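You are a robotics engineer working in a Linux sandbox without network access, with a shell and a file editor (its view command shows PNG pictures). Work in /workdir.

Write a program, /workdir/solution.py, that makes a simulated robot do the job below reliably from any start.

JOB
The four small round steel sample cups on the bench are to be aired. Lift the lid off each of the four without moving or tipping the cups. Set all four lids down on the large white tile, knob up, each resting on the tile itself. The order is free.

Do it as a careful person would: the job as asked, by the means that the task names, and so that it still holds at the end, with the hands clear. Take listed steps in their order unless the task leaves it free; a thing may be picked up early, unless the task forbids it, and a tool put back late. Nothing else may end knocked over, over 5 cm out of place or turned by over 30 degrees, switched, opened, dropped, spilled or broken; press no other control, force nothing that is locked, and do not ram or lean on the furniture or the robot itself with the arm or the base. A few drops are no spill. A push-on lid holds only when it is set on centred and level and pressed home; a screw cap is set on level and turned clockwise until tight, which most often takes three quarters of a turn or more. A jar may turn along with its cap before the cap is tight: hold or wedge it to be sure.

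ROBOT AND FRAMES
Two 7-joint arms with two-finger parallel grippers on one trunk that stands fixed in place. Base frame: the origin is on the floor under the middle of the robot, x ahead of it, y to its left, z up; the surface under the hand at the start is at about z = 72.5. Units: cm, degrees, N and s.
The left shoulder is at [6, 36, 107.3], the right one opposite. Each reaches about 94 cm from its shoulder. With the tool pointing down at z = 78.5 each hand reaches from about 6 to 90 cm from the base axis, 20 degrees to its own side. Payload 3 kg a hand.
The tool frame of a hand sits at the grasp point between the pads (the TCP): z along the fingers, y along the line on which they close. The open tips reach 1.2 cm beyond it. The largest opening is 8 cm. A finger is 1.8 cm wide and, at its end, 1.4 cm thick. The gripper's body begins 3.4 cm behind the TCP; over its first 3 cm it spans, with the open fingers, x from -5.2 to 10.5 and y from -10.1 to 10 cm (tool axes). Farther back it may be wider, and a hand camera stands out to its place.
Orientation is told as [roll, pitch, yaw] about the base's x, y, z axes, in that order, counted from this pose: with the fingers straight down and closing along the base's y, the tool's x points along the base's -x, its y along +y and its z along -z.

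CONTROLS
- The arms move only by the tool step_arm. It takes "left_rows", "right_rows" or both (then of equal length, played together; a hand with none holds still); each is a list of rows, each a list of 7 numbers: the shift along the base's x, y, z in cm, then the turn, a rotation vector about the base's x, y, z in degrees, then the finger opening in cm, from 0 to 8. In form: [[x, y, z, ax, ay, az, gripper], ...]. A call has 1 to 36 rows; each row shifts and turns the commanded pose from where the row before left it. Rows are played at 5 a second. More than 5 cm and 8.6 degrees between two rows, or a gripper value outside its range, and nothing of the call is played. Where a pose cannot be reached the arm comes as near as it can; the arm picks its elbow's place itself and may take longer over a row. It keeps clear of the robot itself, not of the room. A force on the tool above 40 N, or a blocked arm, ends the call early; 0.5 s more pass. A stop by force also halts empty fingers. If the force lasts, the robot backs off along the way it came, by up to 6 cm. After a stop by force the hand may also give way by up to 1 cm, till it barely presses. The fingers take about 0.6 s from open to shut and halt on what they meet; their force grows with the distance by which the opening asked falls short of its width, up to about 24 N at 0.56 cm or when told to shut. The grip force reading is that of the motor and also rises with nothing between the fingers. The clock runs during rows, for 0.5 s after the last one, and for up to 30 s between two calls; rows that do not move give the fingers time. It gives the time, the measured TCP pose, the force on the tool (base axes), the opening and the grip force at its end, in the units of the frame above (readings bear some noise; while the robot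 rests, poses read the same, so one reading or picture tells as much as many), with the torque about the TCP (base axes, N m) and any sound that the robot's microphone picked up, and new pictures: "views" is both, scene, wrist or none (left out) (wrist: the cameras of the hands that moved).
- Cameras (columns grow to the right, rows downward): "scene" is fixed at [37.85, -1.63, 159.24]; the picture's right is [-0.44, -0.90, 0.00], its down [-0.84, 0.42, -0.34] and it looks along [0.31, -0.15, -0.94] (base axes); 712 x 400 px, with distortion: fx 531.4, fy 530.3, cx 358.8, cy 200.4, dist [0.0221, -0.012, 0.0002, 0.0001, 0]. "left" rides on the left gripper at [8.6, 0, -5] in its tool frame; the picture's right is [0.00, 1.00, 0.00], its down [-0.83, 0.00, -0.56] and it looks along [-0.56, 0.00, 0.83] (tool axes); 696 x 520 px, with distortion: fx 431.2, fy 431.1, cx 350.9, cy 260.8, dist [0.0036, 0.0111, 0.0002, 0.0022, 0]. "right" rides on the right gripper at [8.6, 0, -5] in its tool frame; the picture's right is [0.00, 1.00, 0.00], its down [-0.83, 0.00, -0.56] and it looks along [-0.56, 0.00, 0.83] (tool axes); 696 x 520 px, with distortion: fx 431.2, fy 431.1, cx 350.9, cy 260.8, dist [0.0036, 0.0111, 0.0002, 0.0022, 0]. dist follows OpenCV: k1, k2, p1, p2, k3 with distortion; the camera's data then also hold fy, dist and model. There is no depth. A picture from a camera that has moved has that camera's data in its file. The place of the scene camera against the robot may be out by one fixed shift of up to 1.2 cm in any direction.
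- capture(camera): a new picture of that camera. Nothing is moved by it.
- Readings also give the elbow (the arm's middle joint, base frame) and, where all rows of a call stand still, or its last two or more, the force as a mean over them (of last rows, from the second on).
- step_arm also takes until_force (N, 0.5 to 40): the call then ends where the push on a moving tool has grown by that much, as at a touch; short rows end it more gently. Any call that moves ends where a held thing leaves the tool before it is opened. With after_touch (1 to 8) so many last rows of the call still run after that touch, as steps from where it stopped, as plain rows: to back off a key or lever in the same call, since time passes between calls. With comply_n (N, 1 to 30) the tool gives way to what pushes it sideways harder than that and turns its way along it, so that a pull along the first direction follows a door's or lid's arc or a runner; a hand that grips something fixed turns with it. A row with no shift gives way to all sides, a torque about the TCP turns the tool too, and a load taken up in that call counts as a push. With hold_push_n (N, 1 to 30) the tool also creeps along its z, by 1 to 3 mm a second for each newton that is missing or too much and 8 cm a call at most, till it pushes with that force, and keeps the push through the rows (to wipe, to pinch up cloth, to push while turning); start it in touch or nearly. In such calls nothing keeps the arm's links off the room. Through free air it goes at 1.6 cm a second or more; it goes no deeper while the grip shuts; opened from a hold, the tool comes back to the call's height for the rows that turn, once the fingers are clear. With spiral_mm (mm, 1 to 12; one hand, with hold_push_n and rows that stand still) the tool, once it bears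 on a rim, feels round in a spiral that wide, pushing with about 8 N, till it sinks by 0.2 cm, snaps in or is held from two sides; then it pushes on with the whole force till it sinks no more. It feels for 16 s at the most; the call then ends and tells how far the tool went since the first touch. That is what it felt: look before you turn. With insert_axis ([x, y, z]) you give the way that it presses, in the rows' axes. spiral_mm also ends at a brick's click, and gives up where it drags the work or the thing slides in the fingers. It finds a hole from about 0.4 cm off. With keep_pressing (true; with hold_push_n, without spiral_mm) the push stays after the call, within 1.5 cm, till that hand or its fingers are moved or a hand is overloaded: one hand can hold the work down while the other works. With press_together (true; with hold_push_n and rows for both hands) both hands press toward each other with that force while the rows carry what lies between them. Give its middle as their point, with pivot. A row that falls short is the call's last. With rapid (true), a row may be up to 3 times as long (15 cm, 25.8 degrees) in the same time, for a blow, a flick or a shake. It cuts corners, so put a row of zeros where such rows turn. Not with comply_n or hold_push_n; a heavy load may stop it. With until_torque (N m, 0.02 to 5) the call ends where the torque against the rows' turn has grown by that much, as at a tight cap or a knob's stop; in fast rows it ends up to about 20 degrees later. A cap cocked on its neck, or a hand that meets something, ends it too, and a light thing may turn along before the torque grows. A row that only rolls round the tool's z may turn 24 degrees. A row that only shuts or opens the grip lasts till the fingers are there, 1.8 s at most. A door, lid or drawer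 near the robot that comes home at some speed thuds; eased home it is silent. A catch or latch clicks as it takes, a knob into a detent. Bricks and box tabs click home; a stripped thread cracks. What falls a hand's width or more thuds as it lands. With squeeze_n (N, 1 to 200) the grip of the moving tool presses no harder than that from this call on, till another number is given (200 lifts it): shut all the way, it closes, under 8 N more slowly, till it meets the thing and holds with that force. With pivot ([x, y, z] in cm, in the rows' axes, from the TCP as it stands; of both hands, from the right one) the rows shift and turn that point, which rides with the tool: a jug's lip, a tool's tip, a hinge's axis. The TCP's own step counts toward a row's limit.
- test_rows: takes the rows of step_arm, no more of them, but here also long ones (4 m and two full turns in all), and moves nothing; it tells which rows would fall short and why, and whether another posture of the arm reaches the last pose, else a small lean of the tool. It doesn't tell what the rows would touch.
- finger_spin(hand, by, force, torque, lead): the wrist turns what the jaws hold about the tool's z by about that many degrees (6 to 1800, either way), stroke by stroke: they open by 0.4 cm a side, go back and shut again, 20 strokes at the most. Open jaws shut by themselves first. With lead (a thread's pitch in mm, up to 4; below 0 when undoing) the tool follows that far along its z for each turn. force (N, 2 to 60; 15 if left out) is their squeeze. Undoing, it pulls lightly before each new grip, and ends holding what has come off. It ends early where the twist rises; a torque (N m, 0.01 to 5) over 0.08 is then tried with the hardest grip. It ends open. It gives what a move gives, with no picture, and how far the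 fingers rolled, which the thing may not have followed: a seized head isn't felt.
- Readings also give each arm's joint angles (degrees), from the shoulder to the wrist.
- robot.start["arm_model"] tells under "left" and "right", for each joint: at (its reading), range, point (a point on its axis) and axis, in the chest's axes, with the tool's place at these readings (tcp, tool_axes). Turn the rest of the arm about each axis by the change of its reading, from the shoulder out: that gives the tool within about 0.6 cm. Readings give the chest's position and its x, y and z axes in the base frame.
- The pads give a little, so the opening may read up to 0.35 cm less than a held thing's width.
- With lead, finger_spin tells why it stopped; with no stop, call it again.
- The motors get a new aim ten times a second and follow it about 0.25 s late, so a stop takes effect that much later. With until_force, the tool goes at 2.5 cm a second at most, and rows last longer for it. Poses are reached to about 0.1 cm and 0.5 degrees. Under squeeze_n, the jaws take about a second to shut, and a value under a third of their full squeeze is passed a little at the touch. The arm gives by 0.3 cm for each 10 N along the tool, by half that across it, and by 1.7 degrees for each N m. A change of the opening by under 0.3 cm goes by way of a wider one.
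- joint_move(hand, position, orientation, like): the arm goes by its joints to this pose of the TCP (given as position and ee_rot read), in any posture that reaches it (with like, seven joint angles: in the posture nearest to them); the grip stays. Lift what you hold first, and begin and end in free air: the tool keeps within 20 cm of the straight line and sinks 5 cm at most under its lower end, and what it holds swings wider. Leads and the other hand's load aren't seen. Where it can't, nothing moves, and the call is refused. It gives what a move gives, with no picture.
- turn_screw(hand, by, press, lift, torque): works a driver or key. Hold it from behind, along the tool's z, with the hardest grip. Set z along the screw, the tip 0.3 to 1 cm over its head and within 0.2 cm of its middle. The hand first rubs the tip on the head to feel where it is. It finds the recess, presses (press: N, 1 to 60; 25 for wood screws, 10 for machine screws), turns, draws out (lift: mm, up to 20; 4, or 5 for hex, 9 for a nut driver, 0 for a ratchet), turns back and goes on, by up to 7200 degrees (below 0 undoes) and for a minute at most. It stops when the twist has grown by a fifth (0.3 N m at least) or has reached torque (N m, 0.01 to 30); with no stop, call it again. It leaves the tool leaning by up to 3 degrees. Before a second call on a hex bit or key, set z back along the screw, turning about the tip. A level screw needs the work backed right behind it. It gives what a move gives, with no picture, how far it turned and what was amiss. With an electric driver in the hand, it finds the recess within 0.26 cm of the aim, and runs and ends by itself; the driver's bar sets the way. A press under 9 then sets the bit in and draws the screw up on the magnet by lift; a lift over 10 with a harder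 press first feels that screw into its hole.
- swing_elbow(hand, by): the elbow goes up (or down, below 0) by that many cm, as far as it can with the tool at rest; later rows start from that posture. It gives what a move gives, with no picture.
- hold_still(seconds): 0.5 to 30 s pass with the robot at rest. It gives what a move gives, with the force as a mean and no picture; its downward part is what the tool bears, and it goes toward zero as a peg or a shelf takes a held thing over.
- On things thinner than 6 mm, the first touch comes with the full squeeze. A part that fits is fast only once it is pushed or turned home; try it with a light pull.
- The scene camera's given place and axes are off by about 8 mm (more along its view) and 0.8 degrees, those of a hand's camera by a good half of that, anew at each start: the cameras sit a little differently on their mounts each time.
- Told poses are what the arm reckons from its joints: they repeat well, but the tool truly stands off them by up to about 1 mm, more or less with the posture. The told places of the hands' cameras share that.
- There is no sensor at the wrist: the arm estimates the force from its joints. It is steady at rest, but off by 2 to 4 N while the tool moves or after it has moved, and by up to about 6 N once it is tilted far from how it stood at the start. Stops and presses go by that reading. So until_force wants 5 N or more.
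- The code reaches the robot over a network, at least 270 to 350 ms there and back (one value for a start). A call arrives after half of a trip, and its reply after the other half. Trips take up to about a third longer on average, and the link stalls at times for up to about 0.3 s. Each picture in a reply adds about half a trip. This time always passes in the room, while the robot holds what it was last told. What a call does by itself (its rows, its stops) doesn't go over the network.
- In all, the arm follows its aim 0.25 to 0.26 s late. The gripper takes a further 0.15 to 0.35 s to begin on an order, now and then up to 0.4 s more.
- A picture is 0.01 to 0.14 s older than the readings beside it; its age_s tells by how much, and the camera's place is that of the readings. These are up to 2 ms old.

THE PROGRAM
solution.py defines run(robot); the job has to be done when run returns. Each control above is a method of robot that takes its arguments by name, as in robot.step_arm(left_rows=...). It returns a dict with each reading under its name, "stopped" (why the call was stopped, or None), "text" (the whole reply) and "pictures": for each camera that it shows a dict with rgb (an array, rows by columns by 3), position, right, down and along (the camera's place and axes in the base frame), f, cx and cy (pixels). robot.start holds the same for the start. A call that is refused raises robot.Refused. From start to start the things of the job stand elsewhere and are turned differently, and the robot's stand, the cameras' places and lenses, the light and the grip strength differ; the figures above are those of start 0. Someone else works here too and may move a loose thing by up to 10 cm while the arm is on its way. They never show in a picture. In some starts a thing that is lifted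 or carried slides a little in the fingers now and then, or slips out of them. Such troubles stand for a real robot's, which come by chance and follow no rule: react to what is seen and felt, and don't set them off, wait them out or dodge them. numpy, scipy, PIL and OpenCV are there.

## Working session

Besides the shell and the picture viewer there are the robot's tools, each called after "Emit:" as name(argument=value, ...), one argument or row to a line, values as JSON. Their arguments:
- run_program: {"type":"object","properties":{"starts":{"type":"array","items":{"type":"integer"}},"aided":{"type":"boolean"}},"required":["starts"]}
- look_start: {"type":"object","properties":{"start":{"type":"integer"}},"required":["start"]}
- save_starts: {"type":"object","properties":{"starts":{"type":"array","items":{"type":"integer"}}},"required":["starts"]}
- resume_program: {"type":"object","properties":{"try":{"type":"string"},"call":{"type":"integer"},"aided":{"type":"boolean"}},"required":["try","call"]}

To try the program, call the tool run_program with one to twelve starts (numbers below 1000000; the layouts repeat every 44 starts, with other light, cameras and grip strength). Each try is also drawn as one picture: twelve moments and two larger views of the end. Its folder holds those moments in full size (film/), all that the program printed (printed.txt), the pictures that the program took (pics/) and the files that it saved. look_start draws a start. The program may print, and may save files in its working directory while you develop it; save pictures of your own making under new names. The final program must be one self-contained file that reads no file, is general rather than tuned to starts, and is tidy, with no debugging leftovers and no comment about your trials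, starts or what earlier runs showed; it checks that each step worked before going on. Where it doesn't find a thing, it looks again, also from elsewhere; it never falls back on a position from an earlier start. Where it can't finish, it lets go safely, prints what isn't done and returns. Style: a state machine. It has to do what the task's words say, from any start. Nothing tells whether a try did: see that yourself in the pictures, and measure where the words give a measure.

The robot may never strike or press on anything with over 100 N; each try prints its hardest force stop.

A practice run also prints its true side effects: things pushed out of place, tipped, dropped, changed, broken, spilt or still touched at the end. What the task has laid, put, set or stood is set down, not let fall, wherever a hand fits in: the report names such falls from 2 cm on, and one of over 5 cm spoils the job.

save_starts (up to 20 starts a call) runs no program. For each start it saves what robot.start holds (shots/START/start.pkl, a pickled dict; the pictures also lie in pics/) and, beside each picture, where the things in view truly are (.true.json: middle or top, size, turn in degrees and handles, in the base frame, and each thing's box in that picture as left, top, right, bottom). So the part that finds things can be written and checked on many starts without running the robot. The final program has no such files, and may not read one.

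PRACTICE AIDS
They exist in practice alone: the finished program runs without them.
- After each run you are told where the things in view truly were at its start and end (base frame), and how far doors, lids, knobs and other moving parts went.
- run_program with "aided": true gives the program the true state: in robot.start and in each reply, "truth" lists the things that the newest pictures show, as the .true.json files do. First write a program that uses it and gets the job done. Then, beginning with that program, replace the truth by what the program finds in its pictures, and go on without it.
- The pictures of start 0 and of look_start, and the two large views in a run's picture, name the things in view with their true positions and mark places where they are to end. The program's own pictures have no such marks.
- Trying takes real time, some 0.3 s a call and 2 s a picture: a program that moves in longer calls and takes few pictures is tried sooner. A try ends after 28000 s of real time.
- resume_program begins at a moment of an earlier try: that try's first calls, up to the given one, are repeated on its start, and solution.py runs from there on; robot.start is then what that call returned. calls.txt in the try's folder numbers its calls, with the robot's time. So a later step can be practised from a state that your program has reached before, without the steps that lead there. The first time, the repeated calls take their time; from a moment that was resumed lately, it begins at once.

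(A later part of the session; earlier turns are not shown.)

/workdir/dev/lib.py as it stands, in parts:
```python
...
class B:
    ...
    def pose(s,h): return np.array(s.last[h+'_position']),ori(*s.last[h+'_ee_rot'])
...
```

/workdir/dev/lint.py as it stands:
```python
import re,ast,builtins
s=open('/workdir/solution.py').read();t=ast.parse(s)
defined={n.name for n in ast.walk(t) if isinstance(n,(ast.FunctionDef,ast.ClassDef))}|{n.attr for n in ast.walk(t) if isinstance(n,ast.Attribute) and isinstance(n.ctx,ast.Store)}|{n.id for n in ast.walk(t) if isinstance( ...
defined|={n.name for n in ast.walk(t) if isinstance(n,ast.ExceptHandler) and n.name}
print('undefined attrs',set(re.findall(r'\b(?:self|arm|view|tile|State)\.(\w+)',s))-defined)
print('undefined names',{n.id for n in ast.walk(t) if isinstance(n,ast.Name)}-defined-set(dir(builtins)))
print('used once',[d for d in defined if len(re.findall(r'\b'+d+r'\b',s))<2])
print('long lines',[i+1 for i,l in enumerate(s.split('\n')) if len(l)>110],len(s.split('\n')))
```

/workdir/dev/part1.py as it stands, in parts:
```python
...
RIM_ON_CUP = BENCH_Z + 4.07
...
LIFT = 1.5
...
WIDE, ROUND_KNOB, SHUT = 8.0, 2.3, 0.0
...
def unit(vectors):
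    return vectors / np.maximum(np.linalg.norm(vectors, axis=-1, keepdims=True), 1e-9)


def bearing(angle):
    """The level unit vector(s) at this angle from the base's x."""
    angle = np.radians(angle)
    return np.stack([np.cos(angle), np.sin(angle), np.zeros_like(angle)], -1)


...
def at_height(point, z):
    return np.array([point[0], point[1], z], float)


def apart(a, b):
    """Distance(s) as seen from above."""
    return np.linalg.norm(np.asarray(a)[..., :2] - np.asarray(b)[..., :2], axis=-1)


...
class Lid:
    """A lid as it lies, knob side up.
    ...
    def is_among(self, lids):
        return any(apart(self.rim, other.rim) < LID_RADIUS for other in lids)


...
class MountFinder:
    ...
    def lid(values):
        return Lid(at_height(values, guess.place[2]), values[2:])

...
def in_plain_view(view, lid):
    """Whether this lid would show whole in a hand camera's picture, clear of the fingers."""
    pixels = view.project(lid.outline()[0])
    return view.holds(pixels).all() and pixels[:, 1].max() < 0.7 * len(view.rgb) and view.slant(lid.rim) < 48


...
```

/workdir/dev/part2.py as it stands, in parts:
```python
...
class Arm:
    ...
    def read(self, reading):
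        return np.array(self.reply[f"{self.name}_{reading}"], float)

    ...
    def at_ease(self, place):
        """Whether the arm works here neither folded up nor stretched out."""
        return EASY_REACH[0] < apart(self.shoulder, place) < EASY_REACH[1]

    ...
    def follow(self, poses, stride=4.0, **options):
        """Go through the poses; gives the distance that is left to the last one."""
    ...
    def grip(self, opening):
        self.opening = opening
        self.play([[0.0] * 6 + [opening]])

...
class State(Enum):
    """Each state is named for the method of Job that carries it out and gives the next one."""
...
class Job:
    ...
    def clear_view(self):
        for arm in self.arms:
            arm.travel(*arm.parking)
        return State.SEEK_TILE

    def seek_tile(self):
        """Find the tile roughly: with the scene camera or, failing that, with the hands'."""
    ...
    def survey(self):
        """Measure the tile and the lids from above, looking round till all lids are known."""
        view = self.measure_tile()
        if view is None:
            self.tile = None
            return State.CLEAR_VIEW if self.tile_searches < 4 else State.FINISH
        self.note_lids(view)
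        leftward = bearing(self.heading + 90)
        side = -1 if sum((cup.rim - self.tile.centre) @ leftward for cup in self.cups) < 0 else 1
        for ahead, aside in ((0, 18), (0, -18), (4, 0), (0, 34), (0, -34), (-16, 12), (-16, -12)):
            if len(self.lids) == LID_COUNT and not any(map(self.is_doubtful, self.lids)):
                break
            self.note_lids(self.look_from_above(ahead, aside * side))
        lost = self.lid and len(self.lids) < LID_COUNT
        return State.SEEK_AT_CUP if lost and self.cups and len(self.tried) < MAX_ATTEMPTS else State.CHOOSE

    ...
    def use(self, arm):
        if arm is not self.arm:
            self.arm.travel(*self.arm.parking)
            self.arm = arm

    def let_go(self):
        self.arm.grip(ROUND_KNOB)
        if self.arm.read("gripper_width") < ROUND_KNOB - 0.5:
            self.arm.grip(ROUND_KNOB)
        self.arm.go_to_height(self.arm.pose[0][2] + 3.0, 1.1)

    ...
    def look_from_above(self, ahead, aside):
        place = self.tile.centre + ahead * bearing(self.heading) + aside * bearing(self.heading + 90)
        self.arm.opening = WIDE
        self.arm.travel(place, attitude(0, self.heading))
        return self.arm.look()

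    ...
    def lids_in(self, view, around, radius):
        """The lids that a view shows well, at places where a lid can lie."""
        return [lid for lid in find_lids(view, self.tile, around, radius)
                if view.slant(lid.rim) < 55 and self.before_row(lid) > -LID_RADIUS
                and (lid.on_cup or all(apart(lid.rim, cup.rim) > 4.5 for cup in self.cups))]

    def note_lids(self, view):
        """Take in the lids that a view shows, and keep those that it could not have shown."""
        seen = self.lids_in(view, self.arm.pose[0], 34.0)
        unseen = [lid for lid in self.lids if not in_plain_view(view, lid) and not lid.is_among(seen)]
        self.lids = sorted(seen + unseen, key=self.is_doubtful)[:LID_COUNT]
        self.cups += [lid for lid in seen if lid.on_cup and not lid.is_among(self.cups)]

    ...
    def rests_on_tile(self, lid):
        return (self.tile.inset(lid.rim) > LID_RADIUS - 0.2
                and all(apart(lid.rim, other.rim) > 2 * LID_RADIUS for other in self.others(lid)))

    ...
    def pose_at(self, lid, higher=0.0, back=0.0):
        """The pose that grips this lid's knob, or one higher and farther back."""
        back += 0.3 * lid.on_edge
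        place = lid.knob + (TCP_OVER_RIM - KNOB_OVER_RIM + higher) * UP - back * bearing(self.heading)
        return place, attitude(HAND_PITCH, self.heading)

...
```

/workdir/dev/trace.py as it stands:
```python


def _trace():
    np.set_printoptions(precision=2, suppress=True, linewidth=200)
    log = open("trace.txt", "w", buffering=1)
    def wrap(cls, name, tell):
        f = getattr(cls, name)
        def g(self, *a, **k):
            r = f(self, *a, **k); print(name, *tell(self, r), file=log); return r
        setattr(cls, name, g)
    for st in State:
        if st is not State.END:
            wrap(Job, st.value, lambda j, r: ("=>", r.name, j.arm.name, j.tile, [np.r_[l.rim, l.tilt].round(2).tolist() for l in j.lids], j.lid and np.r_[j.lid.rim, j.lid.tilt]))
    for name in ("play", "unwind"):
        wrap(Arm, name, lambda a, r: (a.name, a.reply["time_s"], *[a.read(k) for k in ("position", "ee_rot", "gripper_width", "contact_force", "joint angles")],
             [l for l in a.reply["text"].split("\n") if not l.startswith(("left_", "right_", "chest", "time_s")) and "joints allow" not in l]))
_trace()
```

View /workdir/dev/m1.png

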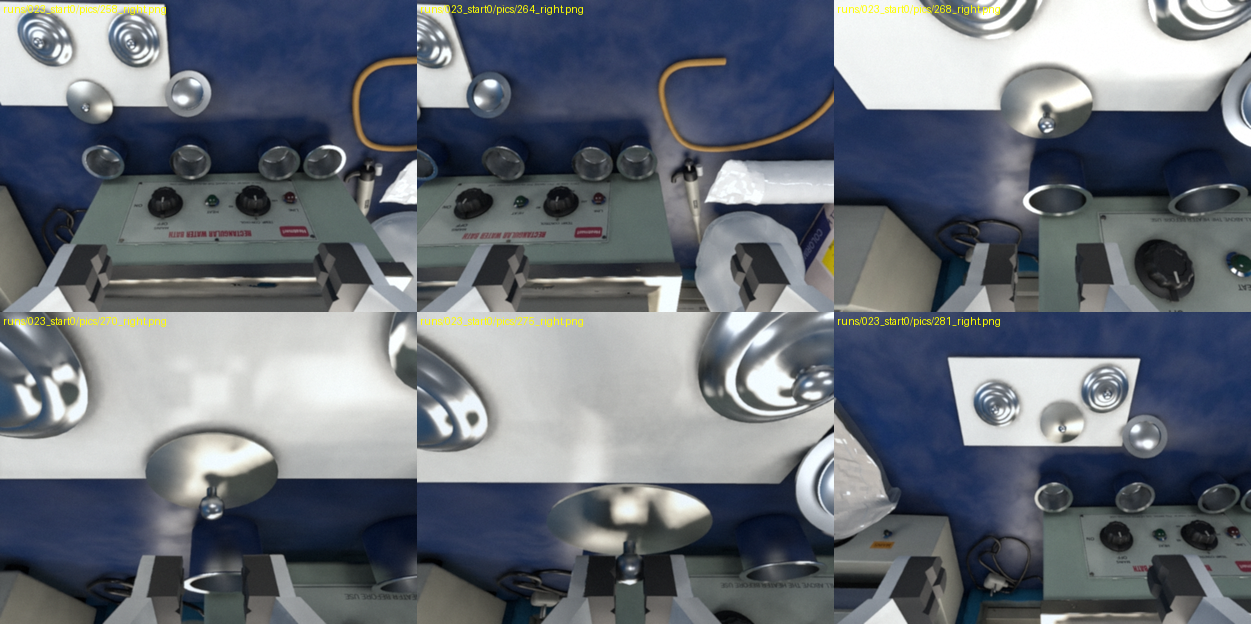

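View /workdir/dev/m2.png

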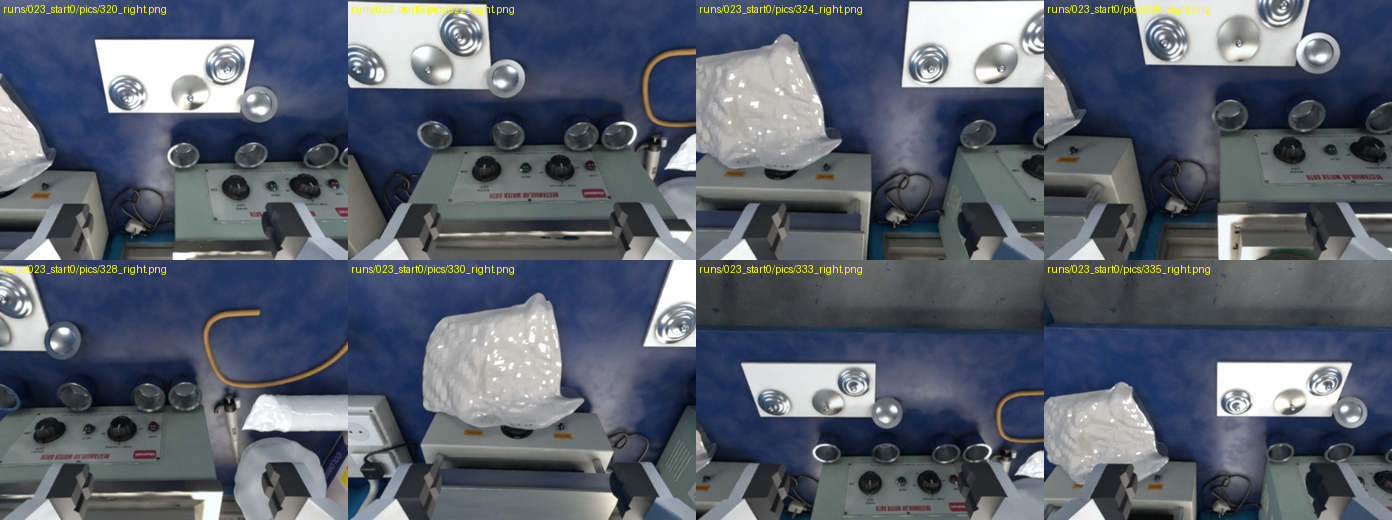

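```bash
cd /workdir && sed -n 225,236p runs/023_start0/calls.txt | cut -c1-150; cat > dev/x4.py <<'E'


def run(robot):
    def lids(tag):
        r=robot.capture(camera="right"); T=r["truth"]+robot.capture(camera="scene")["truth"]
        print(tag, r.get("right_position"), sorted({(*t["centre"],t.get("yaw",t.get("turn"))) for t in T if "cup lid" in t["name"] and t["centre"][1]<-29}))
    def go(d,n): 
        r=robot.step_arm(right_rows=[[*(np.array(d)/n),0,0,0,2.3]]*n); return r["right_position"],r["right_contact_force"]
    lids("start")
    lids(go([0.8,0,-1.4],3))
    lids(go([0,0,-1.0],3))
    lids(go([0,0,-0.55],3))
    lids(go([0,0,5],8))
    lids(go([-3.4,2.1,-0.6],3))
    lids(go([0,0,12],4))
E
cat dev/part1.py dev/x4.py > solution.py
```

```text
225 427.7 s test_rows
226 431.5 s step_arm
227 431.9 s capture
228 434.4 s step_arm
229 434.9 s capture
230 437.6 s step_arm
231 439.0 s step_arm
232 441.7 s step_arm
233 443.4 s step_arm
234 443.8 s capture
235 447.1 s step_arm
236 448.8 s step_arm
```

Emit:
resume_program(
  try="023_start0",
  call=229,
  aided=true,
)

```text
start 0: the program ran to its end; ended at 453 s after 20 calls; force stops 0; side effects: cup lid was dropped, not set down; picture: runs/025_start0/film.png
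truly, at the start (base frame, cm): domed cup lid middle [70.8, 7.8, 77.6], turned -90.0 degrees; large white tile middle [57.4, -28.1, 72.8], turned -90.0 degrees; domed cup lid middle [70.9, 0.8, 77.6], turned -67.0 degrees; domed cup lid middle [71.4, -12.9, 77.6], turned -21.0 degrees; flat cup lid middle [71.5, -26.3, 77.6], turned 25.0 degrees; steel sample cup middle [71.5, -26.3, 74.6], turned 25.0 degrees; bath mains switch middle [74.9, -16.4, 81.3], turned to 0.0 degrees (shut 0.0, open 90.0); amber rubber tube middle [64.8, 22.1, 72.9]; steel sample cup middle [70.8, 7.8, 74.6], turned -90.0 degrees; bath temperature dial middle [74.5, -3.5, 81.3], turned to 0.0 degrees (shut 0.0, open 260.0); steel sample cup middle [71.4, -12.9, 74.6], turned -21.0 degrees; steel sample cup middle [70.9, 0.8, 74.6], turned -67.0 degrees; knobbed hole cap middle [84.8, 3.2, 95.6], turned -89.0 degrees; pipette plunger middle [72.8, 16.5, 73.8], slid to -0.0 (shut 0.0, open 1.2); wide steel ring middle [84.8, 3.2, 95.0], turned -89.0 degrees; narrow steel ring middle [84.8, 3.2, 95.0], turned -89.0 degrees
truly, at the end (base frame, cm): domed cup lid middle [54.9, -19.8, 74.3], turned -111.0 degrees; large white tile middle [57.4, -28.1, 72.8], turned -90.0 degrees; domed cup lid middle [57.2, -34.8, 74.3], turned -66.0 degrees; domed cup lid middle [61.8, -13.0, 73.8], turned 177.0 degrees; flat cup lid middle [63.3, -27.5, 74.3], turned 22.0 degrees; bath mains switch middle [74.9, -16.4, 81.3], turned to 0.0 degrees (shut 0.0, open 90.0); steel sample cup middle [71.7, -26.2, 74.6], turned 25.0 degrees; steel sample cup middle [71.6, -12.9, 74.6], turned -23.0 degrees; narrow steel ring middle [85.2, -19.5, 95.0], turned -89.0 degrees; wide steel ring middle [85.2,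 -19.5, 95.0], turned -89.0 degrees; knobbed hole cap middle [85.2, -19.5, 95.6], turned -89.0 degrees; bath temperature dial middle [74.5, -3.5, 81.3], turned to 0.0 degrees (shut 0.0, open 260.0); narrow steel ring middle [85.0, -8.2, 95.0], turned -89.0 degrees; wide steel ring middle [85.0, -8.2, 95.0], turned -89.0 degrees; knobbed hole cap middle [85.0, -8.2, 95.6], turned -89.0 degrees; green vial box middle [90.7, -14.9, 100.8], turned -124.0 degrees
truly, parts that move: bath mains switch turns from 0 (shut) to 90 (open) degrees: 0 at the start, 0 to 0 on the way, 0 at the end; bath temperature dial turns from 0 (shut) to 260 (open) degrees: 0 at the start, 0 to 0 on the way, 0 at the end; pipette plunger slides from 0 (shut) to 12 (open) mm: -0 at the start, -0 to -0 on the way, -0 at the end
start None [(54.9, -30.9, 74.3, -66.0)]
([63.33, -27.49, 77.5], [-1.0, 0.4, 2.4]) None [(54.9, -30.9, 74.3, -66.0)]
([63.31, -27.48, 76.53], [0.2, -0.6, 0.8]) None [(54.9, -30.9, 74.3, -66.0)]
([63.3, -27.46, 76.0], [0.1, -0.5, 0.9]) None [(54.9, -30.9, 74.3, -66.0)]
([63.27, -27.49, 80.9], [1.0, 0.2, 0.7]) None [(54.9, -30.9, 74.3, -66.0)]
([59.95, -25.44, 80.38], [1.8, -0.2, 2.6]) None [(57.2, -34.8, 74.3, -66.0)]
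([59.89, -25.36, 92.32], [0.7, 0.7, -0.2]) None [(57.2, -34.8, 74.3, -66.0)]
```

```bash
cd /workdir && python - <<'E'
import sys
sys.path.insert(0,'dev'); from sub import sub
sub('dev/part2.py',[
("        back += 0.3 * lid.on_edge\n","        back += max(lid.tilt - 30, 0) / 45  # the fingers keep off the dome of a lid that stands steeply\n"),
("""        self.note_lids(view)
        leftward""","""        self.note_lids(view)
        on_tile = [lid for lid in self.lids if self.rests_on_tile(lid)]
        leftward"""),
("self.note_lids(self.look_from_above(ahead, aside * side))","self.note_lids(self.look_from_above(ahead, aside * side), on_tile)"),
('''    def note_lids(self, view):
        """Take in the lids that a view shows, and keep those that it could not have shown."""
        seen = self.lids_in(view, self.arm.pose[0], 34.0)
        unseen = [lid for lid in self.lids if not in_plain_view(view, lid) and not lid.is_among(seen)]
''','''    def note_lids(self, view, sure=()):
        """Take in the lids that a view shows; keep the sure ones and those that it could not have shown."""
        seen = self.lids_in(view, self.arm.pose[0], 34.0)
        unseen = [lid for lid in self.lids
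                  if not lid.is_among(seen) and (lid.is_among(sure) or not in_plain_view(view, lid))]
'''),
])
open('dev/x3.py','w').write('''

def run(robot):
    T=robot.capture(camera="scene")["truth"]+robot.start["truth"]
    tile=[t for t in T if "white tile" in t["name"]][0]["centre"]
    first={57:(70.8,7.8),50:(65.8,12.8),49:(65.8,12.8),36:(50.8,17.8)}.get(round(tile[0]))
    cups=np.array(first)+np.array([[0,0],[.1,-7],[.6,-20.7],[.7,-34.1]]) if first else [(66.7,41.4),(51.6,55.6),(56.6,50.7),(76.2,32.0)]
    for n in ("left","right"): robot.start["pictures"][n]=robot.capture(camera=n)["pictures"][n]
    j=Job(robot); j.cups=[Lid(at_height(c,RIM_ON_CUP)) for c in cups]
    j.clear_view(); j.seek_tile(); j.survey()
    def tell(tag,cup): print(tag,[(np.round(np.array(t["centre"])-at_height(cup.rim,0),1).tolist(),t["tilt"]) for t in robot.capture(camera=j.arm.name)["truth"] if "cup" in t["name"] and apart(t["centre"],cup.rim-5*bearing(j.heading))<6.5],j.arm.read("gripper_width"))
    for cup in j.cups[:2 if first else 1]:
        j.use(min(j.arms,key=lambda a:not a.at_ease(cup.rim))); j.look_from_above(-5,0)
        j.lid=cup; st=State.SEEK_AT_CUP
        while st not in (State.SURVEY,State.CHOOSE): was=st; st=getattr(j,st.value)(); tell(was.name,cup)
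        j.arm.follow([j.pose_at(cup,9,9)]); tell("end",cup)
''')
E
cat dev/part1.py dev/part2.py dev/trace.py dev/x3.py > solution.py; python dev/lint.py
```

```text
undefined attrs set()
undefined names set()
used once []
long lines [976, 978, 979, 987, 991] 997
```

Emit:
resume_program(
  try="019_start0",
  call=77,
  aided=true,
)

```text
start 0: the program ran to its end; ended at 229 s after 54 calls; force stops 0; side effects: cup lid was dropped, not set down; picture: runs/026_start0/film.png
truly, at the start (base frame, cm): domed cup lid middle [70.8, 7.8, 77.6], turned -90.0 degrees; large white tile middle [57.4, -28.1, 72.8], turned -90.0 degrees; domed cup lid middle [70.9, 0.8, 77.6], turned -67.0 degrees; domed cup lid middle [71.4, -12.9, 77.6], turned -21.0 degrees; flat cup lid middle [71.5, -26.3, 77.6], turned 25.0 degrees; steel sample cup middle [71.5, -26.3, 74.6], turned 25.0 degrees; bath mains switch middle [74.9, -16.4, 81.3], turned to 0.0 degrees (shut 0.0, open 90.0); amber rubber tube middle [64.8, 22.1, 72.9]; steel sample cup middle [70.8, 7.8, 74.6], turned -90.0 degrees; bath temperature dial middle [74.5, -3.5, 81.3], turned to 0.0 degrees (shut 0.0, open 260.0); steel sample cup middle [71.4, -12.9, 74.6], turned -21.0 degrees; steel sample cup middle [70.9, 0.8, 74.6], turned -67.0 degrees; knobbed hole cap middle [84.8, 3.2, 95.6], turned -89.0 degrees; pipette plunger middle [72.8, 16.5, 73.8], slid to -0.0 (shut 0.0, open 1.2); wide steel ring middle [84.8, 3.2, 95.0], turned -89.0 degrees; narrow steel ring middle [84.8, 3.2, 95.0], turned -89.0 degrees
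truly, at the end (base frame, cm): domed cup lid middle [62.5, 7.6, 73.7], turned -108.0 degrees; large white tile middle [57.4, -28.1, 72.8], turned -90.0 degrees; domed cup lid middle [63.2, -0.3, 73.7], turned -70.0 degrees; domed cup lid middle [61.8, -13.0, 73.8], turned 177.0 degrees; flat cup lid middle [65.9, -27.4, 75.2], turned 27.0 degrees; bath temperature dial middle [74.5, -3.5, 81.3], turned to 0.0 degrees (shut 0.0, open 260.0); steel sample cup middle [71.0, 0.8, 74.6], turned -67.0 degrees; steel sample cup middle [70.8, 7.8, 74.6], turned -90.0 degrees; steel sample cup middle [71.6, -12.9, 74.6], turned -23.0 degrees; bath mains switch middle [74.9, -16.4, 81.3], turned to 0.0 degrees (shut 0.0, open 90.0); narrow steel ring middle [84.8, 3.2, 95.0], turned -89.0 degrees; wide steel ring middle [84.8, 3.2, 95.0], turned -89.0 degrees; knobbed hole cap middle [84.8, 3.2, 95.6], turned -89.0 degrees; pipette plunger middle [72.8, 16.5, 73.8], slid to -0.0 (shut 0.0, open 1.2); narrow steel ring middle [85.0, -8.2, 95.0], turned -89.0 degrees; wide steel ring middle [85.0, -8.2, 95.0], turned -89.0 degrees
truly, parts that move: bath mains switch turns from 0 (shut) to 90 (open) degrees: 0 at the start, 0 to 0 on the way, 0 at the end; bath temperature dial turns from 0 (shut) to 260 (open) degrees: 0 at the start, 0 to 0 on the way, 0 at the end; pipette plunger slides from 0 (shut) to 12 (open) mm: -0 at the start, -0 to -0 on the way, -0 at the end; hot plate dial turns from 0 (shut) to 270 (open) degrees: 0 at the start, 0 to 0 on the way, 0 at the end
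SEEK_AT_CUP [([-4.5, -0.2, 75.7], 73), ([0.0, 0.0, 74.6], 0)] 2.3
GRASP [([-4.5, -0.2, 75.8], 73), ([0.0, 0.0, 74.6], 0)] 1.01
LAY_FLAT [([-8.7, -0.3, 75.5], 50), ([0.0, 0.0, 74.6], 0)] 1.01
RELEASE [([-8.3, -0.2, 73.7], 0), ([0.0, 0.0, 74.6], 0)] 2.3
end [([-8.3, -0.2, 73.7], 0), ([0.0, 0.0, 74.6], 0)] 2.3
SEEK_AT_CUP [([-4.6, -1.1, 75.7], 73), ([0.0, 0.0, 74.6], 0)] 2.29
GRASP [([-4.5, -1.3, 75.8], 74), ([0.1, 0.0, 74.6], 0)] 1.01
LAY_FLAT [([-8.5, -1.3, 75.5], 51), ([0.1, 0.0, 74.6], 0)] 1.01
RELEASE [([-7.7, -1.1, 73.7], 0), ([0.1, 0.0, 74.6], 0)] 2.3
end [([-7.7, -1.1, 73.7], 0), ([0.1, 0.0, 74.6], 0)] 2.3
```

```bash
cd /workdir && cat dev/faults.py; cat dev/chk.py; cat dev/lint.py
```

```text
# ---- development only: let go of lids at awkward places, then let the job recover
def run(robot):
    j=Job(robot)
    rng=np.random.default_rng(int(abs(robot.start["pictures"]["scene"]["rgb"].astype(int).sum())%2**31))
    plan=list(rng.permutation(["edge","cup","none"]))[:2]+["none","onlid"]
    real=Job.carry
    def carry(j):
        kind=plan.pop(0) if plan else "none"
        a=j.arm; far=np.sign(j.tile.axes[1]@bearing(j.heading))
        ontile=[l.rim for l in j.lids if j.rests_on_tile(l)]
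        if kind=="none" or kind=="onlid" and not ontile or kind=="cup" and not j.lid.on_cup: return real(j)
        if kind=="onlid": p=ontile[-1]+rng.uniform(3.5,6.0)*bearing(angle_of(j.goal[0]-ontile[-1])+rng.uniform(-30,30))
        if kind=="edge":
            for _ in range(200):
                p=j.tile.to_base([rng.uniform(-12,12),far*(6.5+rng.uniform(-1.0,2.6))])
                if all(apart(p,q.rim)>7 for q in j.lids+j.cups): break
        if kind=="cup": p=j.lid.rim-rng.choice([rng.uniform(0.3,2.0),rng.uniform(2,7)])*bearing(j.heading)
        up=j.pose_at(j.lid,LIFT)
        if kind=="cup": a.follow([up,(at_height(p,up[0][2]),up[1])],1.0)
        else: a.follow(j.way_over(j.lid,(p,up[1])),2.0)
        a.grip(ROUND_KNOB); robot.hold_still(seconds=1.0)
        T=[t for t in robot.capture(camera=a.name)["truth"] if "cup lid" in t["name"] and apart(t["centre"],p)<8]
        T.sort(key=lambda t: apart(t["centre"],p))
        print("DROP",kind,round(float(apart(p,j.lid.rim)),1),[(t["centre"],t["tilt"]) for t in T[:1]])
        return State.RELEASE
    Job.carry=carry
    j.run()
    Job.carry=real
import numpy as np,sys
# lines: start tx ty yaw  x y ×4
for l in sys.stdin:
    v=list(map(float,l.split()))
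    if not v: continue
    a=np.radians(v[3]);A=np.array([[np.cos(a),np.sin(a)],[-np.sin(a),np.cos(a)]]);P=np.array(v[4:]).reshape(4,2)
    q=(P-v[1:3])@A.T; d=[np.linalg.norm(P[i]-P[j]) for i in range(4) for j in range(i)]
    print(int(v[0]),'rim to tile edge %.2f'%((np.array([12.5,6.5])-abs(q)).min()-3.2),'gap between rims %.2f'%(min(d)-6.4))
import re,ast,builtins
s=open('/workdir/solution.py').read();t=ast.parse(s)
defined={n.name for n in ast.walk(t) if isinstance(n,(ast.FunctionDef,ast.ClassDef))}|{n.attr for n in ast.walk(t) if isinstance(n,ast.Attribute) and isinstance(n.ctx,ast.Store)}|{n.id for n in ast.walk(t) if isinstance(n,ast.Name) and isinstance(n.ctx,ast.Store)}|{n.arg for n in ast.walk(t) if isinstance(n,ast.arg)}|{n.asname or n.name for n in ast.walk(t) if isinstance(n,ast.alias)}
defined|={n.name for n in ast.walk(t) if isinstance(n,ast.ExceptHandler) and n.name}
print('undefined attrs',set(re.findall(r'\b(?:self|arm|view|tile|State)\.(\w+)',s))-defined)
print('undefined names',{n.id for n in ast.walk(t) if isinstance(n,ast.Name)}-defined-set(dir(builtins)))
print('used once',[d for d in defined if len(re.findall(r'\b'+d+r'\b',s))<2])
print('long lines',[i+1 for i,l in enumerate(s.split('\n')) if len(l)>110],len(s.split('\n')))
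```

```bash
cd /workdir && cat > dev/faults2.py <<'E'


# ---- development only: blind scene camera, wrong goals, a drop beside the cup
def run(robot):
    j=Job(robot)
    plan=["offtile","lean","none","none","onlid"]
    real,views,back=Job.carry,Job.wide_views,Job.put_back
    def wide(j):
        for k,v in enumerate(views(j)):
            if k>=2: print("hand view",k); yield v
    def near(j,p): return [(np.round(np.array(t["centre"])-at_height(p,0),1).tolist(),t["tilt"]) for t in robot.capture(camera=j.arm.name)["truth"] if "cup" in t["name"] and apart(t["centre"],p-3*bearing(j.heading))<6.5]
    def carry(j):
        kind=plan.pop(0) if plan else "none"; a=j.arm
        ontile=[l.rim for l in j.lids if j.rests_on_tile(l)]
        if kind=="offtile": j.goal=(j.pose_at(j.lid,0.8,9)[0]+4*unit(at_height(j.lid.rim-j.tile.centre,0))*[0,1,0],j.goal[1])
        if kind=="onlid" and ontile: j.goal=(at_height(ontile[-1]+3*unit(at_height(j.goal[0]-ontile[-1],0)),j.goal[0][2]),j.goal[1])
        if kind!="lean": return real(j)
        a.follow([j.pose_at(j.lid,LIFT),j.pose_at(j.lid,LIFT,4.2)],1.0); a.grip(ROUND_KNOB); robot.hold_still(seconds=1.0)
        print("DROP",near(j,j.lid.rim)); return State.RELEASE
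    def put_back(j):
        s=back(j); j.let_go(); print("BACK",near(j,j.lid.rim)); return s
    Job.carry,Job.wide_views,Job.put_back=carry,wide,put_back
    j.run()
    Job.carry,Job.wide_views,Job.put_back=real,views,back
E
cat dev/part1.py dev/part2.py dev/trace.py dev/faults2.py > solution.py; python dev/lint.py
```

```text
undefined attrs set()
undefined names set()
used once []
long lines [976, 978, 979, 991, 995, 996, 998] 1005
```

Emit:
run_program(
  starts=[11,5,34,23,26,30],
  aided=true,
)

```text
start 11: the program ran to its end; ended at 252 s after 134 calls; force stops 0; side effects: none; picture: runs/027_start11/film.png
truly, at the start (base frame, cm): domed cup lid middle [75.8, 7.8, 77.6], turned -90.0 degrees; large white tile middle [59.6, -24.4, 72.8], turned 63.0 degrees; domed cup lid middle [75.9, 0.8, 77.6], turned -67.0 degrees; domed cup lid middle [76.4, -12.9, 77.6], turned -21.0 degrees; flat cup lid middle [76.5, -26.3, 77.6], turned 25.0 degrees; amber rubber tube middle [59.1, 65.7, 72.9]; black vial cap middle [67.1, 50.9, 77.0], turned -90.0 degrees; black vial cap middle [66.0, 46.7, 77.0], turned -50.0 degrees; glass sample vial middle [67.1, 50.9, 75.0], turned -90.0 degrees; glass sample vial middle [66.0, 46.7, 75.0], turned -50.0 degrees; bath mains switch middle [79.9, -16.4, 81.3], turned to 0.0 degrees (shut 0.0, open 90.0); steel sample cup middle [76.5, -26.3, 74.6], turned 25.0 degrees; steel sample cup middle [76.4, -12.9, 74.6], turned -21.0 degrees; bath temperature dial middle [79.5, -3.5, 81.3], turned to 0.0 degrees (shut 0.0, open 260.0)
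truly, at the end (base frame, cm): domed cup lid middle [60.7, -15.5, 74.3], turned -90.0 degrees; large white tile middle [59.6, -24.4, 72.8], turned 63.0 degrees; domed cup lid middle [56.2, -25.7, 74.3], turned -67.0 degrees; domed cup lid middle [58.2, -33.0, 74.3], turned 26.0 degrees; flat cup lid middle [62.6, -22.8, 74.3], turned 25.0 degrees; bath mains switch middle [79.9, -16.4, 81.3], turned to 0.0 degrees (shut 0.0, open 90.0); steel sample cup middle [76.5, -26.3, 74.6], turned 25.0 degrees; steel sample cup middle [76.6, -12.9, 74.6], turned -24.0 degrees; bath temperature dial middle [79.5, -3.5, 81.3], turned to 0.0 degrees (shut 0.0, open 260.0); wide steel ring middle [90.0, -8.2, 95.0], turned -89.0 degrees; narrow steel ring middle [90.0, -8.2, 95.0], turned -89.0 degrees; steel sample cup middle [75.9, 0.8, 74.6], turned -67.0 degrees; amber rubber tube middle [59.1, 65.7, 72.9]
truly, parts that move: bath mains switch turns from 0 (shut) to 90 (open) degrees: 0 at the start, 0 to 0 on the way, 0 at the end; bath temperature dial turns from 0 (shut) to 260 (open) degrees: 0 at the start, 0 to 0 on the way, 0 at the end; pipette plunger slides from 0 (shut) to 12 (open) mm: -0 at the start, -0 to -0 on the way, -0 at the end; hot plate dial turns from 0 (shut) to 270 (open) degrees: 0 at the start, 0 to 0 on the way, 0 at the end
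hand view 2
Trying again: there is no bare tile under the lid.
BACK [([-0.2, -0.1, 77.6], 0), ([-0.1, -0.1, 74.6], 0)]
DROP [([-4.8, 3.5, 73.7], 0), ([0.2, -0.1, 74.6], 0)]
Trying again: the lid is not under the hand.
Trying again: the hand did not get to the tile.
BACK [([-0.2, -0.1, 77.8], 4), ([0.1, -0.1, 74.6], 0)]
Done: all four lids rest on the tile, knob up.

start 5: the program ran to its end; ended at 467 s after 231 calls; force stops 0; side effects: none; picture: runs/027_start5/film.png
truly, at the start (base frame, cm): domed cup lid middle [65.8, 22.8, 77.6], turned -90.0 degrees; large white tile middle [50.4, 4.4, 72.8], turned 71.0 degrees; domed cup lid middle [65.9, 15.8, 77.6], turned -67.0 degrees; domed cup lid middle [66.4, 2.1, 77.6], turned -21.0 degrees; flat cup lid middle [66.5, -11.3, 77.6], turned 25.0 degrees; knobbed hole cap middle [79.8, 18.2, 95.6], turned -89.0 degrees; wide steel ring middle [79.8, 18.2, 95.0], turned -89.0 degrees; narrow steel ring middle [79.8, 18.2, 95.0], turned -89.0 degrees; bath temperature dial middle [69.5, 11.5, 81.3], turned to 0.0 degrees (shut 0.0, open 260.0); steel sample cup middle [65.8, 22.8, 74.6], turned -90.0 degrees; pipette plunger middle [67.8, 31.5, 73.8], slid to -0.0 (shut 0.0, open 1.2); wide steel ring middle [80.0, 6.8, 95.0], turned -89.0 degrees; narrow steel ring middle [80.0, 6.8, 95.0], turned -89.0 degrees; bath mains switch middle [69.9, -1.4, 81.3], turned to 0.0 degrees (shut 0.0, open 90.0); steel sample cup middle [66.5, -11.3, 74.6], turned 25.0 degrees; wide steel ring middle [80.2, -4.5, 95.0], turned -89.0 degrees
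truly, at the end (base frame, cm): large white tile middle [50.4, 4.4, 72.8], turned 71.0 degrees; domed cup lid middle [49.9, -4.4, 74.3], turned -67.0 degrees; domed cup lid middle [53.5, 6.1, 74.3], turned -21.0 degrees; flat cup lid middle [61.2, -13.4, 75.3], turned -49.0 degrees; wide steel ring middle [80.0, 6.8, 95.0], turned -89.0 degrees; narrow steel ring middle [80.0, 6.8, 95.0], turned -89.0 degrees; wide steel ring middle [80.2, -4.5, 95.0], turned -89.0 degrees; bath mains switch middle [69.9, -1.4, 81.3], turned to 0.0 degrees (shut 0.0, open 90.0); bath temperature dial middle [69.5, 11.5, 81.3], turned to 0.0 degrees (shut 0.0, open 260.0); knobbed hole cap middle [79.8, 18.2, 95.6], turned -89.0 degrees; wide steel ring middle [79.8, 18.2, 95.0], turned -89.0 degrees; narrow steel ring middle [79.8, 18.2, 95.0], turned -89.0 degrees; six-hole bath cover middle [85.9, 6.9, 94.0], turned -89.0 degrees; steel sample cup middle [66.4, 2.1, 74.6], turned -21.0 degrees; steel sample cup middle [66.8, -11.3, 74.6], turned 28.0 degrees; steel sample cup middle [65.9, 15.8, 74.6], turned -67.0 degrees
truly, parts that move: bath temperature dial turns from 0 (shut) to 260 (open) degrees: 0 at the start, 0 to 0 on the way, 0 at the end; pipette plunger slides from 0 (shut) to 12 (open) mm: -0 at the start, -0 to -0 on the way, -0 at the end; bath mains switch turns from 0 (shut) to 90 (open) degrees: 0 at the start, 0 to 0 on the way, 0 at the end; hot plate dial turns from 0 (shut) to 270 (open) degrees: 0 at the start, 0 to 0 on the way, 0 at the end
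hand view 2
hand view 3
Trying again: there is no bare tile under the lid.
BACK [([0.0, -0.1, 77.6], 0), ([0.0, -0.1, 74.6], 0)]
DROP [([-5.3, -2.2, 75.3], 42), ([0.3, -0.1, 74.6], 0)]
Trying again: the lid is not where it was seen.
Trying again: the lid is not where it was seen.
Trying again: there is no bare tile under the lid.
BACK [([0.1, -0.1, 77.6], 0), ([0.1, -0.1, 74.6], 0)]
Not done: 1 of the lids could not be found knob up.

start 34: the program ran to its end; ended at 50 s after 23 calls; force stops 0; side effects: none; picture: runs/027_start34/film.png
truly, at the start (base frame, cm): domed cup lid middle [51.6, 55.6, 77.6], turned -45.0 degrees; large white tile middle [58.7, 23.2, 72.8], turned 133.0 degrees; domed cup lid middle [56.6, 50.7, 77.6], turned -22.0 degrees; domed cup lid middle [66.7, 41.4, 77.6], turned 24.0 degrees; flat cup lid middle [76.2, 32.0, 77.6], turned 70.0 degrees; steel sample cup middle [51.6, 55.6, 74.6], turned -45.0 degrees; bath temperature dial middle [62.2, 50.2, 81.3], turned to 0.0 degrees (shut 0.0, open 260.0); pipette plunger middle [46.9, 63.2, 73.8], slid to -0.0 (shut 0.0, open 1.2); narrow steel ring middle [64.8, 62.2, 95.0], turned -44.0 degrees; wide steel ring middle [64.8, 62.2, 95.0], turned -44.0 degrees; knobbed hole cap middle [64.8, 62.2, 95.6], turned -44.0 degrees; steel sample cup middle [56.6, 50.7, 74.6], turned -22.0 degrees; amber rubber tube middle [37.3, 61.4, 72.9]; pipette middle [53.6, 73.2, 73.3], turned 60.0 degrees; narrow steel ring middle [73.0, 54.4, 95.0], turned -44.0 degrees; wide steel ring middle [73.0, 54.4, 95.0], turned -44.0 degrees
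truly, at the end (base frame, cm): domed cup lid middle [51.6, 55.6, 77.6], turned -45.0 degrees; large white tile middle [58.7, 23.2, 72.8], turned 133.0 degrees; domed cup lid middle [56.6, 50.7, 77.6], turned -22.0 degrees; domed cup lid middle [66.7, 41.4, 77.6], turned 24.0 degrees; flat cup lid middle [76.2, 32.0, 77.6], turned 70.0 degrees; amber rubber tube middle [37.3, 61.4, 72.9]; pipette plunger middle [46.9, 63.2, 73.8], slid to -0.0 (shut 0.0, open 1.2); steel sample cup middle [51.6, 55.6, 74.6], turned -45.0 degrees; knobbed hole cap middle [64.8, 62.2, 95.6], turned -44.0 degrees; wide steel ring middle [64.8, 62.2, 95.0], turned -44.0 degrees; narrow steel ring middle [64.8, 62.2, 95.0], turned -44.0 degrees; bagged buffer salt bottle middle [37.6, 76.0, 75.8], turned -43.0 degrees; bath temperature dial middle [62.2, 50.2, 81.3], turned to 0.0 degrees (shut 0.0, open 260.0); steel sample cup middle [56.6, 50.7, 74.6], turned -22.0 degrees; pipette middle [53.6, 73.2, 73.3], turned 60.0 degrees; knobbed hole cap middle [73.0, 54.4, 95.6], turned -44.0 degrees
truly, parts that move: bath temperature dial turns from 0 (shut) to 260 (open) degrees: 0 at the start, 0 to 0 on the way, 0 at the end; pipette plunger slides from 0 (shut) to 12 (open) mm: -0 at the start, -0 to -0 on the way, -0 at the end
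hand view 2
Not done: 4 of the lids could not be found knob up.

start 23: the program ran to its end; ended at 435 s after 218 calls; force stops 0; side effects: none; picture: runs/027_start23/film.png
truly, at the start (base frame, cm): domed cup lid middle [70.8, 12.8, 77.6], turned -90.0 degrees; large white tile middle [54.9, -2.2, 72.8], turned -106.0 degrees; domed cup lid middle [70.9, 5.8, 77.6], turned -67.0 degrees; domed cup lid middle [71.4, -7.9, 77.6], turned -21.0 degrees; flat cup lid middle [71.5, -21.3, 77.6], turned 25.0 degrees; bath mains switch middle [74.9, -11.4, 81.3], turned to 0.0 degrees (shut 0.0, open 90.0); steel sample cup middle [71.5, -21.3, 74.6], turned 25.0 degrees; wide steel ring middle [85.2, -14.5, 95.0], turned -89.0 degrees; narrow steel ring middle [85.2, -14.5, 95.0], turned -89.0 degrees; knobbed hole cap middle [85.2, -14.5, 95.6], turned -89.0 degrees; black vial cap middle [87.8, -10.4, 100.3], turned -60.0 degrees; steel sample cup middle [71.4, -7.9, 74.6], turned -21.0 degrees; narrow steel ring middle [85.0, -3.2, 95.0], turned -89.0 degrees; wide steel ring middle [85.0, -3.2, 95.0], turned -89.0 degrees; knobbed hole cap middle [85.0, -3.2, 95.6], turned -89.0 degrees; green vial box middle [90.7, -9.9, 100.8], turned -124.0 degrees
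truly, at the end (base frame, cm): domed cup lid middle [54.6, 6.1, 74.3], turned -90.0 degrees; large white tile middle [54.9, -2.2, 72.8], turned -106.0 degrees; domed cup lid middle [60.7, 5.6, 74.4], turned -131.0 degrees; domed cup lid middle [58.3, -0.5, 74.3], turned -21.0 degrees; flat cup lid middle [51.6, -4.5, 74.3], turned 25.0 degrees; knobbed hole cap middle [84.8, 8.2, 95.6], turned -89.0 degrees; wide steel ring middle [84.8, 8.2, 95.0], turned -89.0 degrees; narrow steel ring middle [84.8, 8.2, 95.0], turned -89.0 degrees; bath temperature dial middle [74.5, 1.5, 81.3], turned to 0.0 degrees (shut 0.0, open 260.0); steel sample cup middle [70.8, 12.8, 74.6], turned -90.0 degrees; amber rubber tube middle [64.8, 27.1, 72.9]; pipette plunger middle [72.8, 21.5, 73.8], slid to -0.0 (shut 0.0, open 1.2); knobbed hole cap middle [85.0, -3.2, 95.6], turned -89.0 degrees; wide steel ring middle [85.0, -3.2, 95.0], turned -89.0 degrees; narrow steel ring middle [85.0, -3.2, 95.0], turned -89.0 degrees; steel sample cup middle [70.9, 5.8, 74.6], turned -67.0 degrees
truly, parts that move: bath mains switch turns from 0 (shut) to 90 (open) degrees: 0 at the start, 0 to 0 on the way, 0 at the end; bath temperature dial turns from 0 (shut) to 260 (open) degrees: 0 at the start, 0 to 0 on the way, 0 at the end; pipette plunger slides from 0 (shut) to 12 (open) mm: -0 at the start, -0 to -0 on the way, -0 at the end; vial box lid turns from 0 (shut) to 160 (open) degrees: -0 at the start, -0 to -0 on the way, -0 at the end; hot plate dial turns from 0 (shut) to 270 (open) degrees: 0 at the start, 0 to 0 on the way, 0 at the end
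hand view 2
hand view 3
Trying again: there is no bare tile under the lid.
BACK [([0.1, 0.1, 77.6], 0), ([0.1, 0.1, 74.6], 0)]
DROP [([0.1, 0.1, 74.6], 0)]
Trying again: the lid is not where it was seen.
Trying again: the lid is not where it was seen.
Trying again: there is no bare tile under the lid.
BACK [([0.0, -0.0, 77.6], 0), ([-0.1, -0.0, 74.6], 0)]
Trying again: the lid is not where it was seen.
Not done: 1 of the lids could not be found knob up.

start 26: the program ran to its end; ended at 379 s after 195 calls; force stops 0; side effects: none; picture: runs/027_start26/film.png
truly, at the start (base frame, cm): domed cup lid middle [70.8, 12.8, 77.6], turned -90.0 degrees; large white tile middle [53.5, -5.2, 72.8], turned -100.0 degrees; domed cup lid middle [70.9, 5.8, 77.6], turned -67.0 degrees; domed cup lid middle [71.4, -7.9, 77.6], turned -21.0 degrees; flat cup lid middle [71.5, -21.3, 77.6], turned 25.0 degrees; knobbed hole cap middle [85.2, -14.5, 95.6], turned -89.0 degrees; wide steel ring middle [85.2, -14.5, 95.0], turned -89.0 degrees; narrow steel ring middle [85.2, -14.5, 95.0], turned -89.0 degrees; bath mains switch middle [74.9, -11.4, 81.3], turned to 0.0 degrees (shut 0.0, open 90.0); steel sample cup middle [71.5, -21.3, 74.6], turned 25.0 degrees; amber rubber tube middle [64.8, 27.1, 72.9]; steel sample cup middle [70.8, 12.8, 74.6], turned -90.0 degrees; green vial box middle [90.7, -9.9, 100.8], turned -124.0 degrees; knobbed hole cap middle [85.0, -3.2, 95.6], turned -89.0 degrees; wide steel ring middle [85.0, -3.2, 95.0], turned -89.0 degrees; narrow steel ring middle [85.0, -3.2, 95.0], turned -89.0 degrees
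truly, at the end (base frame, cm): large white tile middle [53.5, -5.2, 72.8], turned -100.0 degrees; domed cup lid middle [56.4, -2.9, 74.3], turned -21.0 degrees; flat cup lid middle [60.5, -19.5, 73.9], turned -144.0 degrees; knobbed hole cap middle [85.0, -3.2, 95.6], turned -89.0 degrees; wide steel ring middle [85.0, -3.2, 95.0], turned -89.0 degrees; narrow steel ring middle [85.0, -3.2, 95.0], turned -89.0 degrees; knobbed hole cap middle [85.2, -14.5, 95.6], turned -89.0 degrees; wide steel ring middle [85.2, -14.5, 95.0], turned -89.0 degrees; narrow steel ring middle [85.2, -14.5, 95.0], turned -89.0 degrees; bath mains switch middle [74.9, -11.4, 81.3], turned to 0.0 degrees (shut 0.0, open 90.0); bath temperature dial middle [74.5, 1.5, 81.3], turned to 0.0 degrees (shut 0.0, open 260.0); black vial cap middle [89.8, -6.9, 100.3], turned -90.0 degrees; vial box lid middle [90.7, -9.9, 106.8], turned to -0.0 degrees (shut 0.0, open 160.0); green vial box middle [90.7, -9.9, 100.8], turned -124.0 degrees; knobbed hole cap middle [84.8, 8.2, 95.6], turned -89.0 degrees; wide steel ring middle [84.8, 8.2, 95.0], turned -89.0 degrees
truly, parts that move: bath mains switch turns from 0 (shut) to 90 (open) degrees: 0 at the start, 0 to 0 on the way, 0 at the end; pipette plunger slides from 0 (shut) to 12 (open) mm: -0 at the start, -0 to -0 on the way, -0 at the end; bath temperature dial turns from 0 (shut) to 260 (open) degrees: 0 at the start, 0 to 0 on the way, 0 at the end; vial box lid turns from 0 (shut) to 160 (open) degrees: -0 at the start, -0 to -0 on the way, -0 at the end; hot plate dial turns from 0 (shut) to 270 (open) degrees: 0 at the start, 0 to 0 on the way, 0 at the end
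hand view 2
hand view 3
Trying again: there is no bare tile under the lid.
BACK [([-0.0, -0.1, 77.6], 0), ([-0.1, -0.0, 74.6], 0)]
DROP [([-0.1, -0.1, 74.6], 0)]
Trying again: there is no bare tile under the lid.
BACK [([-0.2, -0.1, 77.6], 0), ([-0.3, 0.0, 74.6], 0)]
Not done: 1 of the lids could not be found knob up.

start 30: the program ran to its end; ended at 535 s after 266 calls; force stops 0; side effects: none; picture: runs/027_start30/film.png
truly, at the start (base frame, cm): domed cup lid middle [75.8, 12.8, 77.6], turned -90.0 degrees; large white tile middle [60.6, -5.4, 72.8], turned 93.0 degrees; domed cup lid middle [75.9, 5.8, 77.6], turned -67.0 degrees; domed cup lid middle [76.4, -7.9, 77.6], turned -21.0 degrees; flat cup lid middle [76.5, -21.3, 77.6], turned 25.0 degrees; bath mains switch middle [79.9, -11.4, 81.3], turned to 0.0 degrees (shut 0.0, open 90.0); amber rubber tube middle [69.8, 27.1, 72.9]; steel sample cup middle [75.8, 12.8, 74.6], turned -90.0 degrees; steel sample cup middle [76.5, -21.3, 74.6], turned 25.0 degrees; knobbed hole cap middle [90.2, -14.5, 95.6], turned -89.0 degrees; wide steel ring middle [90.2, -14.5, 95.0], turned -89.0 degrees; narrow steel ring middle [90.2, -14.5, 95.0], turned -89.0 degrees; pipette plunger middle [77.8, 21.5, 73.8], slid to -0.0 (shut 0.0, open 1.2); steel sample cup middle [75.9, 5.8, 74.6], turned -67.0 degrees; bath temperature dial middle [79.5, 1.5, 81.3], turned to 0.0 degrees (shut 0.0, open 260.0); steel sample cup middle [76.4, -7.9, 74.6], turned -21.0 degrees
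truly, at the end (base frame, cm): domed cup lid middle [57.8, 2.9, 74.3], turned -91.0 degrees; large white tile middle [60.6, -5.4, 72.8], turned 93.0 degrees; domed cup lid middle [57.9, -8.6, 74.3], turned -67.0 degrees; domed cup lid middle [63.1, -13.9, 74.3], turned -21.0 degrees; flat cup lid middle [72.0, -23.4, 75.7], turned -44.0 degrees; knobbed hole cap middle [90.2, -14.5, 95.6], turned -89.0 degrees; wide steel ring middle [90.2, -14.5, 95.0], turned -89.0 degrees; narrow steel ring middle [90.2, -14.5, 95.0], turned -89.0 degrees; bath mains switch middle [79.9, -11.4, 81.3], turned to 0.0 degrees (shut 0.0, open 90.0); black vial cap middle [92.8, -10.4, 100.3], turned -60.0 degrees; knobbed hole cap middle [90.0, -3.2, 95.6], turned -89.0 degrees; wide steel ring middle [90.0, -3.2, 95.0], turned -89.0 degrees; narrow steel ring middle [90.0, -3.2, 95.0], turned -89.0 degrees; vial box lid middle [95.7, -9.9, 106.8], turned to -0.0 degrees (shut 0.0, open 160.0); steel sample cup middle [76.6, -21.3, 74.6], turned 26.0 degrees; green vial box middle [95.7, -9.9, 100.8], turned -124.0 degrees
truly, parts that move: bath mains switch turns from 0 (shut) to 90 (open) degrees: 0 at the start, 0 to 0 on the way, 0 at the end; pipette plunger slides from 0 (shut) to 12 (open) mm: -0 at the start, -0 to -0 on the way, -0 at the end; bath temperature dial turns from 0 (shut) to 260 (open) degrees: 0 at the start, 0 to 0 on the way, 0 at the end; vial box lid turns from 0 (shut) to 160 (open) degrees: -0 at the start, -0 to -0 on the way, -0 at the end; hot plate dial turns from 0 (shut) to 270 (open) degrees: 0 at the start, 0 to 0 on the way, 0 at the end
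hand view 2
hand view 3
Trying again: there is no bare tile under the lid.
BACK [([-0.1, 0.1, 77.6], 0), ([-0.1, 0.1, 74.6], 0)]
DROP [([-4.6, -2.0, 75.7], 61), ([-0.0, 0.1, 74.6], 0)]
Trying again: there is no bare tile under the lid.
BACK [([-0.0, 0.0, 77.6], 0), ([-0.0, 0.1, 74.6], 0)]
Trying again: the lid is not where it was seen.
Trying again: the lid is not where it was seen.
Not done: 1 of the lids could not be found knob up.
```

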